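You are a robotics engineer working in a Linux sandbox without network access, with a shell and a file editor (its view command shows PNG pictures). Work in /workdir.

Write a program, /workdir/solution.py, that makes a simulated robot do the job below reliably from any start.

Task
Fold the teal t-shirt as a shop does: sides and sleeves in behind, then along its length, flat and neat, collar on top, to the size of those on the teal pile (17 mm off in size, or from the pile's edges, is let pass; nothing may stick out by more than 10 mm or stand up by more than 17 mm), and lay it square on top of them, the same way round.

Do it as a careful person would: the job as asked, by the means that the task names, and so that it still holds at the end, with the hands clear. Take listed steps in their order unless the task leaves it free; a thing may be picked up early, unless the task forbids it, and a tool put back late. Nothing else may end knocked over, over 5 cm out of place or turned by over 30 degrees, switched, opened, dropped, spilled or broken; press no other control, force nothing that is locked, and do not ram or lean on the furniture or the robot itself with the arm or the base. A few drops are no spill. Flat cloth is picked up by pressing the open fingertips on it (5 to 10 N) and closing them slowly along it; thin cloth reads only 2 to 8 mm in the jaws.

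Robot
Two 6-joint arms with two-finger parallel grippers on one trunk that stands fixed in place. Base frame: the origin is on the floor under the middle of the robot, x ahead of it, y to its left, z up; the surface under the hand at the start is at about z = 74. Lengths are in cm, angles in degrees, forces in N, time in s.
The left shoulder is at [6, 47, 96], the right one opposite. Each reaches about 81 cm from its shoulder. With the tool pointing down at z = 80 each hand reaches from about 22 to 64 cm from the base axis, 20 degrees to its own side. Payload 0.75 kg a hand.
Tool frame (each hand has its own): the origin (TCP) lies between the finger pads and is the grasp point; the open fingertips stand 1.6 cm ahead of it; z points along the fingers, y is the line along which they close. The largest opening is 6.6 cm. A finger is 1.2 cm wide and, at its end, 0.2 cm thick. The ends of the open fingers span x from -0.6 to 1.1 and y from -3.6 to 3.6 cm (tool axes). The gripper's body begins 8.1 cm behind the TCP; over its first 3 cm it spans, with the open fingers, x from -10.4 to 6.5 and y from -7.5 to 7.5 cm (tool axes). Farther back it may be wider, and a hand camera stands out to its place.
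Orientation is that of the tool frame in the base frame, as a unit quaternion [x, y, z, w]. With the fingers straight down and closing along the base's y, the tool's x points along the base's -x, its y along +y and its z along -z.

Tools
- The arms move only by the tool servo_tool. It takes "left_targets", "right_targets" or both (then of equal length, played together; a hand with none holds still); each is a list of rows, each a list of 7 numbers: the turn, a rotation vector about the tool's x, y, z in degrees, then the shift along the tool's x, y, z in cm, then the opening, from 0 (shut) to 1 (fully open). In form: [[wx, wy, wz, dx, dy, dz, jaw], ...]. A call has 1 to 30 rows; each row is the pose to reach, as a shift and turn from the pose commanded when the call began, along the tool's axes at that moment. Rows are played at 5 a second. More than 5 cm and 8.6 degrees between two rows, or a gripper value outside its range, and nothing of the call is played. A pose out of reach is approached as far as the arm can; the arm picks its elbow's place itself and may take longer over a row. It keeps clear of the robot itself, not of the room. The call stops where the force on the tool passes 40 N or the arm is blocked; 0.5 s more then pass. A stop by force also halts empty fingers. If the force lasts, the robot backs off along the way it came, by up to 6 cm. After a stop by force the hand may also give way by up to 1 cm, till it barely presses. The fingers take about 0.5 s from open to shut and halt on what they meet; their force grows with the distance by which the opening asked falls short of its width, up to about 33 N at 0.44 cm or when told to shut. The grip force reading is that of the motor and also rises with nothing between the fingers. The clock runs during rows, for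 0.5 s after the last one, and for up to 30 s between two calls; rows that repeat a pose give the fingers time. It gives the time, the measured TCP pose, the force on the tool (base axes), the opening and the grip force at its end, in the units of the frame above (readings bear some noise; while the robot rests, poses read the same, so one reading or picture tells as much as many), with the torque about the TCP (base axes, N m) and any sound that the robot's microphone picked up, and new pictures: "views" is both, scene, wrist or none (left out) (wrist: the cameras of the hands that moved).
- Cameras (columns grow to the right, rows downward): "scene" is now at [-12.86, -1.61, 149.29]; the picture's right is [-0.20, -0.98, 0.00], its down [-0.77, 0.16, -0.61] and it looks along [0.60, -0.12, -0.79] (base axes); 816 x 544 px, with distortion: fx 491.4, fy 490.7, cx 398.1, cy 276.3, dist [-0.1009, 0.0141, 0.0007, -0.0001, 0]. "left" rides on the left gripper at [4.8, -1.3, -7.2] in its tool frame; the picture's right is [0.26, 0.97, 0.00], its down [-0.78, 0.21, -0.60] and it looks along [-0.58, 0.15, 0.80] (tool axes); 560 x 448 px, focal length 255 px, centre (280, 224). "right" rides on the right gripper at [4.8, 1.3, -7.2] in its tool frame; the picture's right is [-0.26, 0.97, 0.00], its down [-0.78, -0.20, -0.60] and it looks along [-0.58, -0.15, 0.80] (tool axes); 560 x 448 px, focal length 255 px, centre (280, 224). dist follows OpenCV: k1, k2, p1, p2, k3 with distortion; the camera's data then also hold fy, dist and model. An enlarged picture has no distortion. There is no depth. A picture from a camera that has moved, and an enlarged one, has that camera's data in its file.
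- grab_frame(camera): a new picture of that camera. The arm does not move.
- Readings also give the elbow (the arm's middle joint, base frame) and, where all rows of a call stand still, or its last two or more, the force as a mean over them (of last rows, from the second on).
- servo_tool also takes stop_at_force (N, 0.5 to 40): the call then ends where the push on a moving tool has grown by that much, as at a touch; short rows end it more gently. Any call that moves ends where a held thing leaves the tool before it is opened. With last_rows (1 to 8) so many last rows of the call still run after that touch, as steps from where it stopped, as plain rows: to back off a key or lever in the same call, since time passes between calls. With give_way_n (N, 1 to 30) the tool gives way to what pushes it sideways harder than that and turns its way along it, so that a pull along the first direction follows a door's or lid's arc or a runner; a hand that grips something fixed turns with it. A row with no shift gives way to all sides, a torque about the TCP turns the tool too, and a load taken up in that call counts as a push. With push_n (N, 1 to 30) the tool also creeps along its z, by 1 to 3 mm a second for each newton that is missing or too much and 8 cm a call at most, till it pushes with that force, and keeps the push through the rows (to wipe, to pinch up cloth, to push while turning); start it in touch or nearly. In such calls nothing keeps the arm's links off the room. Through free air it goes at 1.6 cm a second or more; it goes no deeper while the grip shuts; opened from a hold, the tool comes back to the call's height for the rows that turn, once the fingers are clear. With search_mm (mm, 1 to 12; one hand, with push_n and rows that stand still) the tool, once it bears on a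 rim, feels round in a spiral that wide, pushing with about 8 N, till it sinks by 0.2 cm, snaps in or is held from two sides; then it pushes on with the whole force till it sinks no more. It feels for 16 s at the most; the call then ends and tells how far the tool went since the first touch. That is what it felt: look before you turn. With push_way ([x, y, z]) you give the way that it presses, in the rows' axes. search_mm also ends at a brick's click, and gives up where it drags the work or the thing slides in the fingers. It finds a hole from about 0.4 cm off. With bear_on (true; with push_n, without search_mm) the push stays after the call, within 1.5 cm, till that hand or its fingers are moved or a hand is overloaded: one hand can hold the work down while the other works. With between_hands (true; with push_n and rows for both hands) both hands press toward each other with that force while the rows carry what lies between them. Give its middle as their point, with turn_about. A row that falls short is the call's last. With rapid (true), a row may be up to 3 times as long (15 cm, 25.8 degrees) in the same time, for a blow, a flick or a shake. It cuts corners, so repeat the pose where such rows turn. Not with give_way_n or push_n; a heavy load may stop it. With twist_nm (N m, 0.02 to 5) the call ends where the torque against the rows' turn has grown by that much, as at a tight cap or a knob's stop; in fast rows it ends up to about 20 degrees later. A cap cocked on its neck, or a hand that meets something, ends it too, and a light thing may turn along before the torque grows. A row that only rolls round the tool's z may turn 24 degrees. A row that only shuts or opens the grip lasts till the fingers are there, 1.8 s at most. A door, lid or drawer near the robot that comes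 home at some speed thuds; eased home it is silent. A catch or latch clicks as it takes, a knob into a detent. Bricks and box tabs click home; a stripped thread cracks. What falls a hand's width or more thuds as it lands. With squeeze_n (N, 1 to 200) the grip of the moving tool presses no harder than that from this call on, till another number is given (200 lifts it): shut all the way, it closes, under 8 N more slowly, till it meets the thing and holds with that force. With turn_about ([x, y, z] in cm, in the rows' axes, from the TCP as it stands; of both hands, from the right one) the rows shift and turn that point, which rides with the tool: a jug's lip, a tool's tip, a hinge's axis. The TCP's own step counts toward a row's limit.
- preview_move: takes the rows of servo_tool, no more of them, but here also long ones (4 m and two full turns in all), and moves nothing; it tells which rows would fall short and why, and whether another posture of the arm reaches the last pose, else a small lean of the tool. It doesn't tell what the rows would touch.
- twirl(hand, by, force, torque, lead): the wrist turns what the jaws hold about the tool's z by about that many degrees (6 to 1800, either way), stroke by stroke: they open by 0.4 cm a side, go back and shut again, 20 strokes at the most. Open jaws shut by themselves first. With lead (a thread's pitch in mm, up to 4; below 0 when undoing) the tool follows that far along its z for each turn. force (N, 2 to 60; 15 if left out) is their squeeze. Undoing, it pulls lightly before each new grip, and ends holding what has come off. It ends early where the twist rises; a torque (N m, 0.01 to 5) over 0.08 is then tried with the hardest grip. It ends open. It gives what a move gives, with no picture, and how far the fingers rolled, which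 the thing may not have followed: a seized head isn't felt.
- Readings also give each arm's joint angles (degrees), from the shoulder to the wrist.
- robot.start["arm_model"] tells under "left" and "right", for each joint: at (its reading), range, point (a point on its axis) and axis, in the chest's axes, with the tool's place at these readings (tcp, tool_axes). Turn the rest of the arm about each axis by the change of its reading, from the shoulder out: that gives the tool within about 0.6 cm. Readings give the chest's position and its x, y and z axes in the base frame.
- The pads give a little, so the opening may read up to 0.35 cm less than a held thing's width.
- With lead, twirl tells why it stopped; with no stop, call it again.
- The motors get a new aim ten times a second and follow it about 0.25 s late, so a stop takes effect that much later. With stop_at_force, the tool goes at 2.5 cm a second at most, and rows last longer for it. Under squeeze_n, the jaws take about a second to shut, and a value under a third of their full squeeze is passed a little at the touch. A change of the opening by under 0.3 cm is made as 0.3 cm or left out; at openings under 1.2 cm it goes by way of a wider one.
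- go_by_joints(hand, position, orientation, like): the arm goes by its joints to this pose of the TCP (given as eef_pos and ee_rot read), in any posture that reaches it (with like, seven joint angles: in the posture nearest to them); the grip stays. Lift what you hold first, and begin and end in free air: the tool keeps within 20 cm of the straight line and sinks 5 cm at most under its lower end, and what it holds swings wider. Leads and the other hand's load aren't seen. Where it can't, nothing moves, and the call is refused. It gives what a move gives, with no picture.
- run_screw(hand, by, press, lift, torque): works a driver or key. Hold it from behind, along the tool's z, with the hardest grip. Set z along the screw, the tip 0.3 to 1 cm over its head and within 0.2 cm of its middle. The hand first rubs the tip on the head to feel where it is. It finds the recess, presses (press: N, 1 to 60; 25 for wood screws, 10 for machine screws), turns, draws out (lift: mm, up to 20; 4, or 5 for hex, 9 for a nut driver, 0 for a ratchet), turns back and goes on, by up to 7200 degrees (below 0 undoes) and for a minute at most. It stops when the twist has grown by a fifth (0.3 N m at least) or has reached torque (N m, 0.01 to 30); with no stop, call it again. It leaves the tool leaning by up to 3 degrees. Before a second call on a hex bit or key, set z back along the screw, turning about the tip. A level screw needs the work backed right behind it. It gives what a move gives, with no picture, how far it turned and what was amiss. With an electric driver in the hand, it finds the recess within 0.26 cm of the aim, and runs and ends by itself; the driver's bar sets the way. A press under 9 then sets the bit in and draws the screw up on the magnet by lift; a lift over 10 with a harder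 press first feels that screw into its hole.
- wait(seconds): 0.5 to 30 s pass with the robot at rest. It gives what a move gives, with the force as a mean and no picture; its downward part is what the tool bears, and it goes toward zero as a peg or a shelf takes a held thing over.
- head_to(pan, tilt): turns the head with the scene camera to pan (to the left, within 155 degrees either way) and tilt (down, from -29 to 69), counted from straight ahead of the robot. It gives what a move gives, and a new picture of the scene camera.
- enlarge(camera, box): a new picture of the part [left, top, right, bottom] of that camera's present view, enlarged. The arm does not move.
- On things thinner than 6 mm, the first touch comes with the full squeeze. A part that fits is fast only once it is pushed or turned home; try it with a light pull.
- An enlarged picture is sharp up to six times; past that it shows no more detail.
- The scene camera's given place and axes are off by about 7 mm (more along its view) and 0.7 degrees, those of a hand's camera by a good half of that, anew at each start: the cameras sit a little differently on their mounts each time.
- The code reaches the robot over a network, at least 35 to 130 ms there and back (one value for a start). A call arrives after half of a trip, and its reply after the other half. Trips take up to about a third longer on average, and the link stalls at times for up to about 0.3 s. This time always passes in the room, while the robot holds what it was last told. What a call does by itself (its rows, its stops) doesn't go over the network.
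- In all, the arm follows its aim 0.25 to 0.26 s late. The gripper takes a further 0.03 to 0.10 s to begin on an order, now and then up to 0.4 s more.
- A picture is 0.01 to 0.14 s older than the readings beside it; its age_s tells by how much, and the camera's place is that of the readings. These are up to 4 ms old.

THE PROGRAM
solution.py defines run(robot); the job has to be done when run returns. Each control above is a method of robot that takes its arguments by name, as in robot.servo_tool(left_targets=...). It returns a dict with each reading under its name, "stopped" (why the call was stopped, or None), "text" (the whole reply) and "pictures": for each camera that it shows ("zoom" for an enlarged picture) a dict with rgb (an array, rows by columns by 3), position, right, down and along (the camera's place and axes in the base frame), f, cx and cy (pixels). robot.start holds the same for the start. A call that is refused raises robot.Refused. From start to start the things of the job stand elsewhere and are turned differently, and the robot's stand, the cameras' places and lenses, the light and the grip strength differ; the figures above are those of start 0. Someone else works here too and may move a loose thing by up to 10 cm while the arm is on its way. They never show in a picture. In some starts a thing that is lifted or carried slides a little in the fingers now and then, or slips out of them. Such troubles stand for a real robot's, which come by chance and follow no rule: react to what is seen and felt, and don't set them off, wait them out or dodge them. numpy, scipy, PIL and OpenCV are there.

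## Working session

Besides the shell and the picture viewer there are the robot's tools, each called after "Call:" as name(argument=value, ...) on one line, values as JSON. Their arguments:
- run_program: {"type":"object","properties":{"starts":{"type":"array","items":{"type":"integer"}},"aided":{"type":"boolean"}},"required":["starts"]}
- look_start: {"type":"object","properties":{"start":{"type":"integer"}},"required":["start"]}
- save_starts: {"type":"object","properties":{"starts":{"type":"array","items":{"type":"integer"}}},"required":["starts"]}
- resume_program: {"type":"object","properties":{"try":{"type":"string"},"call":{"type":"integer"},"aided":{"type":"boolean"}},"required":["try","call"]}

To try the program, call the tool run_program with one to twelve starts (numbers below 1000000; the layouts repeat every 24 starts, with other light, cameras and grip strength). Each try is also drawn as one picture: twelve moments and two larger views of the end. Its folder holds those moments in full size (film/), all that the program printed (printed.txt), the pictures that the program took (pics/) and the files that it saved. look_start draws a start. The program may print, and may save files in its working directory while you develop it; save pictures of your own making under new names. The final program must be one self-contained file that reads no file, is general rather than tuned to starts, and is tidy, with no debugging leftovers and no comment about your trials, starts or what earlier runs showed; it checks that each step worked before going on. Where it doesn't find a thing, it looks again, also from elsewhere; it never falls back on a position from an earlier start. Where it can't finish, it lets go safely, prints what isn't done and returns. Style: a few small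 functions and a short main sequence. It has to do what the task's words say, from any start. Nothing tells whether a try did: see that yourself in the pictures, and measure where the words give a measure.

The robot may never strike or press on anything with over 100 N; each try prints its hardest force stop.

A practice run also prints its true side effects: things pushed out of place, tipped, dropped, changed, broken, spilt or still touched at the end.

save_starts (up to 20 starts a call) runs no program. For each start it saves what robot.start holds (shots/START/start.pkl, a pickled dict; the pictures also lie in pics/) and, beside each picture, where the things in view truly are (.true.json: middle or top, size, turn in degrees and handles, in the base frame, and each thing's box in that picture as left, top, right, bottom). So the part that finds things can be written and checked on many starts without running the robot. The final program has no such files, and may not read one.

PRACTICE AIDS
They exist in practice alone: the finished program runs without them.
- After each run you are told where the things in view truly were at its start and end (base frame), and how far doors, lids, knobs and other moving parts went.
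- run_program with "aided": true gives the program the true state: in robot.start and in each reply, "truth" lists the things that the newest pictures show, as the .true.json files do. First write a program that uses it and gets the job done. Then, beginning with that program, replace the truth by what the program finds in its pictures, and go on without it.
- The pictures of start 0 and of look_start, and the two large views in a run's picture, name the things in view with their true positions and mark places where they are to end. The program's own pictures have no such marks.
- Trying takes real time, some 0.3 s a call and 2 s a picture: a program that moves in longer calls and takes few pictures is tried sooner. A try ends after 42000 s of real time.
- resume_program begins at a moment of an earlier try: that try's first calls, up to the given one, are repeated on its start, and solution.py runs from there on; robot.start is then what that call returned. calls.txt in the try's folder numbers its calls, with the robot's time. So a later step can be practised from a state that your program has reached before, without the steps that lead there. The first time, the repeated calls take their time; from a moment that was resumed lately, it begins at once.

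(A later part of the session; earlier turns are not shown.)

View /workdir/runs/037_start133/film.png

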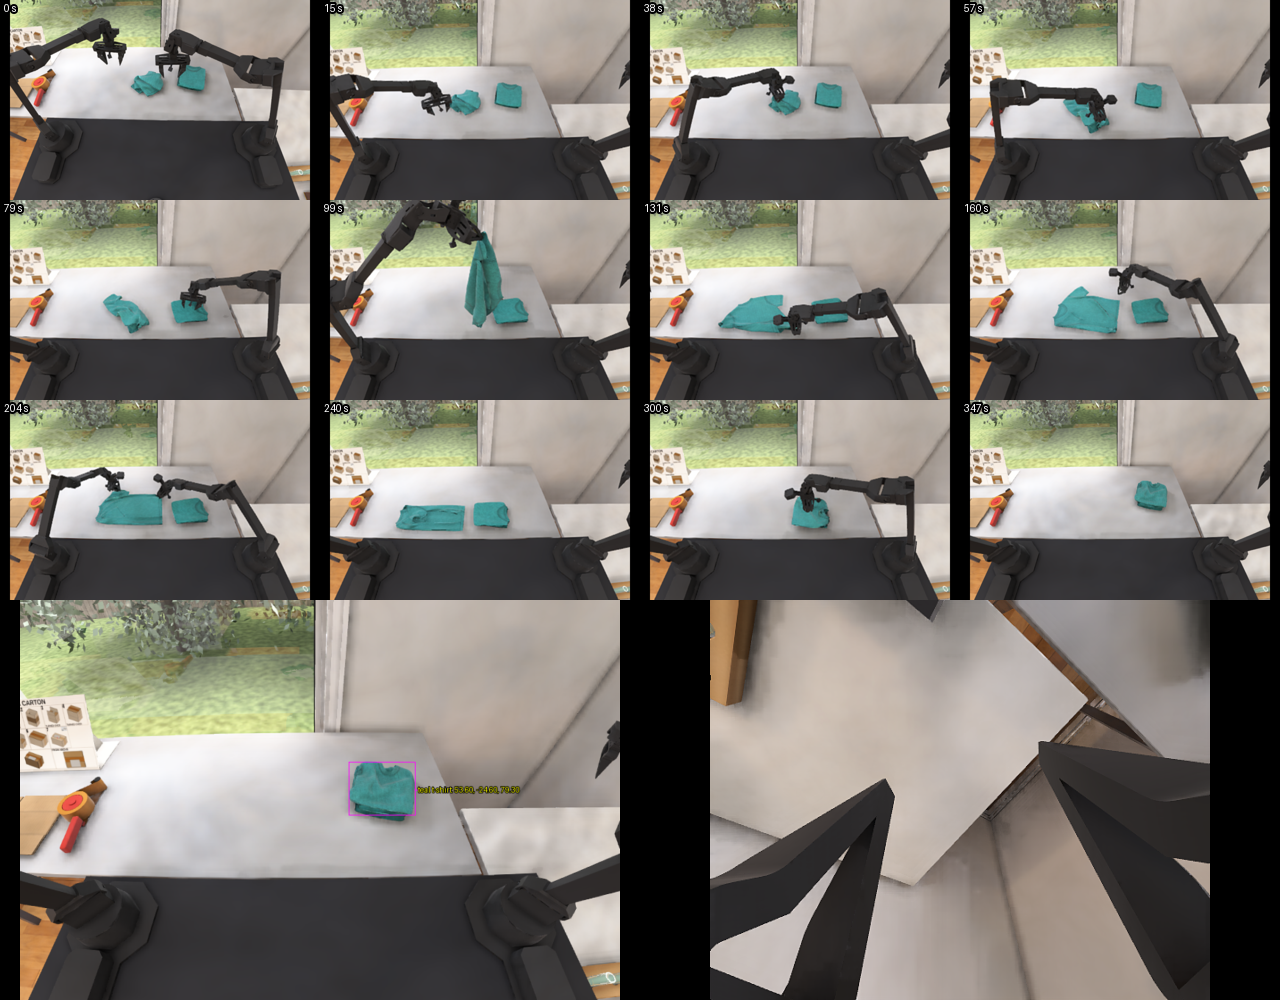

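```bash
cd /workdir; ls; ls runs | tail -20; ls runs/037_start133; ls runs/037_start133/pics | tail -12; ls runs/037_start133/film
```

```text
dev
pics
runs
shots
solution.py
start0
tmp
036_start124
036_start125
036_start126
036_start127
036_start128
036_start129
036_start130
036_start131
037_start132
037_start133
037_start134
037_start135
037_start136
037_start137
037_start138
037_start139
037_start140
037_start141
037_start142
037_start143
calls.txt
film
film.png
pics
printed.txt
solution.py
177_zoom.json
177_zoom.png
215_zoom.json
215_zoom.png
216_zoom.json
216_zoom.png
223_zoom.json
223_zoom.png
230_zoom.json
230_zoom.png
236_zoom.json
236_zoom.png
00_0s.png
01_15s.png
02_38s.png
03_57s.png
04_79s.png
05_99s.png
06_131s.png
07_160s.png
08_204s.png
09_240s.png
10_300s.png
11_347s.png
```

```bash
cd /workdir; sed -n 1,420p solution.py
```

```text
"""Folds the teal t-shirt as a shop does and lays it square on the teal pile."""
from itertools import cycle

import cv2
import numpy as np
from scipy.ndimage import map_coordinates, maximum_filter1d, uniform_filter1d
from scipy.optimize import least_squares
from scipy.spatial.transform import Rotation

TABLE = 74.0
SHOULDER = {"left": np.array([6.0, 47.0, 96.0]), "right": np.array([6.0, -47.0, 96.0])}
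PARK = {"left": (24, 64, 112), "right": (24, -64, 112)}
HAND, TIP, JAW, REACH, FAST = 20.0, 1.6, 6.6, 58.5, 9.0
SCALE, FAR, NEAR, LEFT, RIGHT = 10, 92, 18, 66, -70
UP = np.array([0.0, 0.0, 1.0])
SIDE = {"left": 1, "right": -1}


class Trouble(Exception):
    """A step did not work out."""


def need(fine, otherwise):
    if not fine:
        raise Trouble(otherwise)


# ---------------------------------------------------------------- geometry

def norm(v):
    return np.linalg.norm(v, axis=-1)


def unit(v):
    return np.asarray(v, float) / (norm(v) + 1e-9)


def way(degrees):
    return np.array([np.cos(np.radians(degrees)), np.sin(np.radians(degrees))])


def angle(v):
    return np.degrees(np.arctan2(v[1], v[0]))


def wrap(degrees, period=360):
    return (degrees + period / 2) % period - period / 2


def at(xy, height):
    return np.array([xy[0], xy[1], TABLE + height])


def turn(axis, degrees):
    return Rotation.from_rotvec(np.asarray(axis, float) * degrees, degrees=True).as_matrix()


def tool(yaw, lean=0.0):
    """Fingers down, closing across the direction yaw and leaning toward it."""
    return turn(UP, yaw) @ turn([0, -1, 0], lean) @ np.diag([-1.0, 1.0, -1.0])


def bearing(hand, p):
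    return angle(np.asarray(p)[:2] - SHOULDER[hand][:2])


def within_reach(hand, tip, R):
    """The pose nearest to the one asked for that the arm reaches, by leaning the tool outward."""
    out = tip - SHOULDER[hand]
    far = min(norm(out), REACH + HAND + TIP - 0.3)
    out = unit(out)
    most = np.arccos(np.clip((far ** 2 + (HAND + TIP) ** 2 - REACH ** 2) / (2 * far * (HAND + TIP)), -1, 1))
    excess = np.arccos(np.clip(out @ R[:, 2], -1, 1)) - most
    if excess > 0:
        R = turn(unit(np.cross(R[:, 2], out)), np.degrees(excess)) @ R
    return SHOULDER[hand] + far * out, R


def leg(hand, start, goal):
    """The poses from one waypoint to the next, as a function of the fraction covered."""
    p, (q, Q) = start[0], within_reach(hand, np.asarray(goal[0], float), goal[1])
    R, Q = turn(UP, -bearing(hand, p)) @ start[1], turn(UP, -bearing(hand, q)) @ Q
    spin = Rotation.from_matrix(R.T @ Q).as_rotvec(degrees=True)

    def pose(t):
        place = p + (q - p) * t
        return *within_reach(hand, place, turn(UP, bearing(hand, place)) @ R @ turn(spin, t)), goal[2]
    return pose


def give(hand, place, force):
    """How far the soft joints yield to a force on the fingertips."""
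    out = np.append(place[:2] - SHOULDER[hand][:2], 0)
    axes = np.array([unit(out), np.cross(UP, unit(out)), UP])
    return axes @ force * [1 / 12, out @ out / 18000, out @ out / 40000] @ axes


def tilted(R, toward, degrees):
    """The orientation with the wrist leaning toward a direction, so that the fingers trail."""
    return turn(np.append(way(toward + 90), 0), degrees) @ R


def upright(hand, xy, yaw, toward, lean):
    """A hand's orientation at xy, turned to the yaw and leaning toward a direction as far as it may."""
    ahead = bearing(hand, xy)
    lean = np.clip(min(norm(xy - SHOULDER[hand][:2]) / 2.2, 2.8 * (xy[0] - 25)), 0, lean)
    return tilted(tool(ahead + np.clip(yaw - ahead, -145, 145)), toward, lean)


def pinch_pose(hand, xy, out, tilt=0.0, facing=None, least=0):
    """A reachable orientation that closes nearly along the direction out, and the direction that it gets.

    The fingertips are level but for the tilt, which lowers the one on that side."""
    options = []
    for yaw in bearing(hand, xy) + np.arange(-88, 89, 2):
        closing = out + wrap(yaw + 90 - out, 180)
        for lean in range(least, 46, 2):
            R = tilted(tool(yaw, lean), closing, tilt)
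            if norm(at(xy, 0) - (HAND + TIP) * R[:, 2] - SHOULDER[hand]) < REACH - 0.4:
                backward = facing is not None and abs(wrap(closing + facing - yaw)) > 90
                cost = abs(closing - out) + lean + 4 * max(0, lean - 28)
                options.append((cost, R @ turn(UP, 180 * backward), closing))
                break
    need(options, "the cloth is out of reach")
    return min(options, key=lambda o: o[0])[1:]


# -------------------------------------------------------------------- arms

class Arms:
    """Moves the fingertips along waypoints (place, orientation, opening) in the base frame."""

    def __init__(self, robot):
        self.robot, self.reply = robot, robot.start
        self.offset = {h: np.zeros(3) for h in SHOULDER}
        self.aim = {h: (*self.pose(h), float(self.opening(h) > 1.5)) for h in SHOULDER}
        self.astray, self.closing = set(), {}

    def pose(self, hand):
        R = Rotation.from_quat(self.reply[hand + "_ee_rot"]).as_matrix()
        return self.reply[hand + "_eef_pos"] + TIP * R[:, 2] + self.offset[hand], R

    def place(self, hand):
        return self.aim[hand][0][:2]

    def yaw(self, hand):
        ahead = bearing(hand, self.place(hand))
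        return ahead + wrap(angle(self.aim[hand][1][:2, 1]) - 90 - ahead)

    def apart(self):
        return norm(self.place("left") - self.place("right"))

    def opening(self, hand):
        return self.reply[hand + "_opening"]

    def holds(self, hand, least=0.03):
        return self.aim[hand][2] == 0 and self.opening(hand) > least

    def sample(self, paths, step):
        """Rows along the waypoints, each as long as the step and the servo allow."""
        rows, ts, most = [self.aim], np.linspace(0, 1, 41), max(7.6, 1.7 * step)
        for goals in zip(*paths.values()):
            legs = {h: leg(h, rows[-1][h], goal) for h, goal in zip(paths, goals)}
            cost = np.max([[max(norm(q - TIP * Q[:, 2] - p + TIP * R[:, 2]) / step,
                                np.degrees(Rotation.from_matrix(R.T @ Q).magnitude()) / most)
                            for (p, R, _), (q, Q, _) in zip(poses, poses[1:])]
                           for poses in ([pose(t) for t in ts] for pose in legs.values())], 0)
            spent = np.append(0, np.cumsum(cost + 1e-9))
            for t in np.interp(np.linspace(0, spent[-1], int(np.ceil(spent[-1])) + 1)[1:], spent, ts):
                rows.append({h: pose(t) for h, pose in legs.items()})
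        return rows[1:]

    def move(self, paths, step=4.4, **options):
        """Plays the paths together; tells whether they ran to their end."""
        rows = self.sample(paths, step)
        for i in range(0, len(rows), 30):
            targets = {}
            for h in paths:
                p, R, _ = self.aim[h]
                targets[h + "_targets"] = [
                    [*Rotation.from_matrix(R.T @ Q).as_rotvec(degrees=True).tolist(),
                     *(R.T @ (q - TIP * Q[:, 2] - p + TIP * R[:, 2])).tolist(), float(jaw)]
                    for q, Q, jaw in (row[h] for row in rows[i:i + 30])]
            self.reply = self.robot.servo_tool(**targets, rapid=step > 4.5, **options)
            self.aim.update(rows[i:i + 30][-1])
            if self.reply["stopped"] or "short by" in self.reply["text"]:
                missed = any(norm(self.pose(h)[0] - self.aim[h][0]) > 4 for h in paths)
                self.aim.update({h: (*self.pose(h), self.aim[h][2]) for h in paths})
                self.astray.update(paths)
                if self.reply["stopped"] or missed:
                    return False
        return True

    def shifted(self, hand, by, jaw=None):
        p, R, now = self.aim[hand]
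        return p + by, R, now if jaw is None else jaw

    def settle(self, *hands):
        """Makes up for the distance by which the hands trail their aims."""
        self.move({h: [self.shifted(h, np.clip(self.aim[h][0] - self.pose(h)[0], -1.5, 1.5))] for h in hands})

    def park(self, *hands):
        """Takes the open hands out of the picture, by the joints where the aim is no longer known."""
        home = {h: (np.array(PARK[h], float), tool(bearing(h, PARK[h])), 1) for h in hands}
        rise = {h: (at(self.place(h), max(self.aim[h][0][2] - TABLE, 18)), self.aim[h][1], 1) for h in hands}
        self.move({h: [rise[h], home[h]] for h in hands}, step=FAST)
        for h in self.astray & set(hands):
            p, R, _ = home[h]
            try:
                self.reply = self.robot.go_by_joints(hand=h, position=(p - TIP * R[:, 2] - self.offset[h]).tolist(),
                                                     orientation=Rotation.from_matrix(R).as_quat().tolist())
            except self.robot.Refused:
                continue
            self.aim[h] = home[h]
            self.astray.discard(h)

    def press(self, poses, force):
        """Sets the fingertips down at each hand's waypoint and presses them on with about that force."""
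        self.move({h: [(at(self.place(h), max(self.aim[h][0][2] - TABLE, 14)), self.aim[h][1], jaw),
                       (p + 13 * UP, R, jaw), (p + 8 * UP, R, jaw)] for h, (p, R, jaw) in poses.items()}, step=FAST)
        self.move({h: [(p + height * UP, R, jaw) for height in (4.5, 2.6, 1.8)] for h, (p, R, jaw) in poses.items()})
        soft = {h: give(h, p, UP)[2] for h, (p, _, _) in poses.items()}
        lag = {h: np.clip(self.pose(h)[0] - self.aim[h][0], [-2, -2, -2], [2, 2, 0.9]) for h in poses}
        self.move({h: [(p - lag[h] - force * soft[h] * UP, R, jaw)] for h, (p, R, jaw) in poses.items()}, step=1.8)
        for _ in range(3):
            lack = {h: force - self.reply[h + "_ft_force"][2] for h in poses}
            light = {h: [self.shifted(h, -(0.2 + min(lack[h], 6) * soft[h]) * UP)] for h in poses if lack[h] > 2.5}
            if light:
                self.move(light)

    def pinch(self, spots, force, opening=4.6, floor=0.0):
        """Pinches the cloth up between fingers that close on each hand's (place, direction)."""
        poses = {}
        for h, (xy, closing) in spots.items():
            R, self.closing[h] = pinch_pose(h, xy, closing)
            poses[h] = at(xy, floor + 0.25 + 1.1 * norm(R[:2, 2])), R, opening / JAW
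        self.press(poses, force)
        self.move({h: [self.shifted(h, 0, 0)] for h in spots})
        self.raise_grip({h: pose[0] for h, pose in poses.items()})

    def gather(self, spots, force, opening=4.8, tilt=0.0, floor=0.0, facing=None, leans=None):
        """Takes all layers of an edge: a finger pins each hand's place, the other sweeps in from its direction."""
        poses, sweep = {}, {}
        for h, (xy, out) in spots.items():
            R, self.closing[h] = pinch_pose(h, xy + way(out) * opening / 2, out, tilt, facing, leans[h] if leans else 0)
            sweep[h] = opening / 2 * np.sign(R[:2, 1] @ way(out))
            poses[h] = at(xy, floor + 0.3 + 1.1 * abs(R[2, 0])) + sweep[h] * R[:, 1], R, opening / JAW
        self.press(poses, force)
        lag = {h: give(h, self.aim[h][0], 4 * np.append(way(self.closing[h]), 0)) for h in spots}
        self.move({h: [self.shifted(h, -t * sweep[h] * self.aim[h][1][:, 1] - lag[h], opening / JAW * jaw)
                       for t, jaw in ((0.2, 0.9), (0.5, 0.6), (0.8, 0.28), (0.9, 0))] for h in spots})
        self.raise_grip({h: at(xy, floor + 0.5) for h, (xy, _) in spots.items()})

    def raise_grip(self, places):
        self.move({h: [(p + height * UP, self.aim[h][1], 0) for height in (1.0, 2.5)] for h, p in places.items()})

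    def carry(self, paths, step=4.4):
        """Plays the paths with cloth in the hands, and makes sure that it is still there."""
        need(self.move(paths, step) and all(map(self.holds, paths)), "the cloth slipped out, or an arm was stopped")

    def release(self, *hands, toward=None, stroke=3.0):
        """Lets go and leaves; a held edge is stroked over in the direction given for its hand."""
        on = {h: np.append(way(toward[h]), 0) if h in (toward or {}) else np.zeros(3) for h in hands}
        stops = (0, 0), (0.1, 0), (stroke / 2, 0), (stroke, 1), (stroke, 7)
        self.move({h: [self.shifted(h, far * on[h] + high * UP, 0.45) for far, high in stops] for h in hands})
        self.park(*hands)


# ------------------------------------------------------------------ camera

def project(picture, points):
    seen = (np.asarray(points, float) - picture["position"]) @ np.array(
        [picture["right"], picture["down"], picture["along"]]).T
    x, y = seen[..., 0] / seen[..., 2], seen[..., 1] / seen[..., 2]
    k1, k2 = picture.get("dist", (0, 0))[:2]
    r = x * x + y * y
    gain = picture["f"] * (1 + k1 * r + k2 * r * r)
    return np.stack([gain * x + picture["cx"], gain * y + picture["cy"]], -1)


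def corrected(picture, error):
    axes = np.array([picture["right"], picture["down"], picture["along"]])
    right, down, along = Rotation.from_rotvec(error[:3], degrees=True).as_matrix() @ axes
    return dict(picture, position=picture["position"] + error[3:6] @ axes, right=right, down=down, along=along)


def teal(rgb):
    r, g, b = cv2.GaussianBlur(rgb, (3, 3), 0).astype(np.float32).transpose(2, 0, 1)
    return ((g + b) * 0.39 - r > 4) & (b > 0.7 * g) & (b < 1.25 * g)


def to_table(pixels):
    return np.array([FAR, LEFT]) - np.asarray(pixels, float)[..., ::-1] / SCALE


def to_map(xy):
    return (np.array([FAR, LEFT]) - np.asarray(xy, float))[..., ::-1] * SCALE


FINGER = np.array([(0, 3.35, 0), (0, 3.45, 0)] + [(x, y, -5) for x in (-2.7, 0.9) for y in (3.35, 5.7)])


def find_fingers(picture, middle, R):
    """How clearly the two dark wedges of the open fingers show, and the pixel half way between their tips."""
    light = np.log(np.maximum(picture["rgb"].max(2), 150 * teal(picture["rgb"])) + 10, dtype=np.float32)
    shape, near = np.zeros((2, *light.shape), np.uint8)
    for side in (-1, 1):
        corners = np.int32(project(picture, middle + (FINGER * [1, side, 1]) @ R.T).round())
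        cv2.fillConvexPoly(shape, cv2.convexHull(corners), 1)
        cv2.circle(near, corners[0], int(picture["f"] / 60), 1, -1)
    near &= cv2.dilate(shape, np.ones((19, 19)))
    x, y, w, h = cv2.boundingRect(near)
    kernel = np.float32((near > shape) / np.sum(near > shape) - (near & shape) / np.sum(near & shape))
    _, contrast, _, place = cv2.minMaxLoc(cv2.matchTemplate(light, kernel[y:y + h, x:x + w], cv2.TM_CCORR))
    return contrast, *(project(picture, middle) + place - [x, y])


class Eye:
    """The head camera, matched to the arms by looking at their fingertips."""

    def __init__(self, robot):
        self.robot, self.error, self.pan = robot, np.zeros(12), None
        self.turn_to(0)

    def turn_to(self, pan):
        if pan != self.pan:
            self.pan, self.scene = pan, self.robot.head_to(pan=pan, tilt=50)["pictures"]["scene"]

    def picture(self, points):
        """An enlarged picture that takes in these points."""
        pixels = project(corrected(self.scene, self.error), points)
        box = np.clip([pixels.min(0), pixels.max(0)], 0, self.scene["rgb"].shape[1::-1]).ravel()
        reply = self.robot.enlarge(camera="scene", box=box.tolist())
        return corrected(reply["pictures"]["zoom"], self.error)

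    def views(self):
        """The table from straight above, SCALE pixels to the centimetre: seen straight ahead, then from other sides."""
        xy = to_table(np.stack(np.meshgrid(np.arange((LEFT - RIGHT) * SCALE), np.arange((FAR - NEAR) * SCALE)), -1))
        for pan in (0, -20, 20):
            self.turn_to(pan)
            picture = self.picture([at((x, y), 0) for x in (22, 88) for y in (-62, 62)])
            pixels = project(picture, np.dstack([xy, np.full(xy.shape[:2], TABLE + 0.3)])).astype(np.float32)
            yield cv2.remap(picture["rgb"], pixels[..., 0], pixels[..., 1], cv2.INTER_LINEAR)

    def raised(self, outline, height):
        """Where an outline in such a view truly lies if it is that high above the table."""
        camera = corrected(self.scene, self.error)["position"]
        return outline + (camera[:2] - outline) * (height - 0.3) / (camera[2] - TABLE)

    def sight(self, arms, hand, xy):
        """Holds the fingertips over a place; gives where they are read to be, their picture and their pixel in it."""
        R = tool(angle(np.subtract(xy, self.scene["position"][:2])))
        arms.move({hand: [(at(xy, height), R, 1) for height in (15, 10, 10)]})
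        p, R = arms.pose(hand)
        middle = p + 0.9 * R[:, 0]
        picture = self.picture([p + [a, b, c] for a in (-4, 4) for b in (-9, 9) for c in (0, 3)])
        _, *pixel = max(find_fingers(picture, middle, R @ turn([a, 0, c], 4)) for a in (-1, 0, 1) for c in (-1, 0, 1))
        return hand, middle, picture, pixel

    def calibrate(self, arms):
        """Finds by how much the camera and each hand are off their readings."""
        sights = []
        for hand, places in (("left", [(33, 42), (60, 44), (52, 19), (33, 20), (35, 7)]),
                             ("right", [(31, 0), (45, -9), (56, -24), (38, -38)])):
            sights += [self.sight(arms, hand, xy) for xy in places]
            arms.park(hand)

        def gaps(e):
            return np.array([(project(corrected(picture, e), middle + (e[6:9] if hand == "left" else e[9:])) - pixel)
                             * 90 / picture["f"] for hand, middle, picture, pixel in sights])

        for loss in ("soft_l1", "cauchy"):
            self.error = least_squares(lambda e: np.append(gaps(e) / 0.15, e / np.repeat([0.9, 0.9, 0.4, 0.4], 3)),
                                       self.error, loss=loss, f_scale=1.5).x
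        need(np.sum(norm(gaps(self.error)) < 0.6) > 5, "the fingertips cannot be made out")
        for hand, offset in (("left", self.error[6:9]), ("right", self.error[9:])):
            arms.offset[hand] = offset * [1, 1, 0]
            arms.aim[hand] = arms.shifted(hand, arms.offset[hand])


def outlines(mask, least=60):
    mask = cv2.morphologyEx(mask.astype(np.uint8), cv2.MORPH_OPEN, np.ones((5, 5)))
    found = cv2.findContours(mask, cv2.RETR_EXTERNAL, cv2.CHAIN_APPROX_NONE)[0]
    return [to_table(c[:, 0]) for c in sorted(found, key=cv2.contourArea, reverse=True)
            if cv2.contourArea(c) > least * SCALE ** 2]


def area(outline):
    return cv2.contourArea(np.float32(outline))


def filled(outline, grow=0.0):
    mask = np.zeros(((FAR - NEAR) * SCALE, (LEFT - RIGHT) * SCALE), np.uint8)
    pixels = [np.int32(np.round(to_map(outline)))]
    cv2.fillPoly(mask, pixels, 1)
    if grow:
        cv2.polylines(mask, pixels, True, 1, int(2 * grow * SCALE))
    return mask > 0


def squareness(outline):
    return area(outline) / np.prod(cv2.minAreaRect(np.float32(outline))[1])


def pieces(mask):
    """The outlines of the teal things, even where two of them touch."""
    parts = outlines(mask, 150)
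    if len(parts) == 1:
        mask = filled(parts[0])
        depth = cv2.distanceTransform(mask.astype(np.uint8), cv2.DIST_L2, 5)
        for core in np.arange(1, 9, 0.25):
            cores = outlines(depth > core * SCALE, 2)
            if len(cores) > 1:
                a, b = (cv2.distanceTransform(np.uint8(~filled(c)), cv2.DIST_L2, 5) for c in cores[:2])
                parts = outlines(mask & (a < b))[:1] + outlines(mask & (a > b))[:1]
                break
    return parts


# ------------------------------------------------------------------- shirt
```

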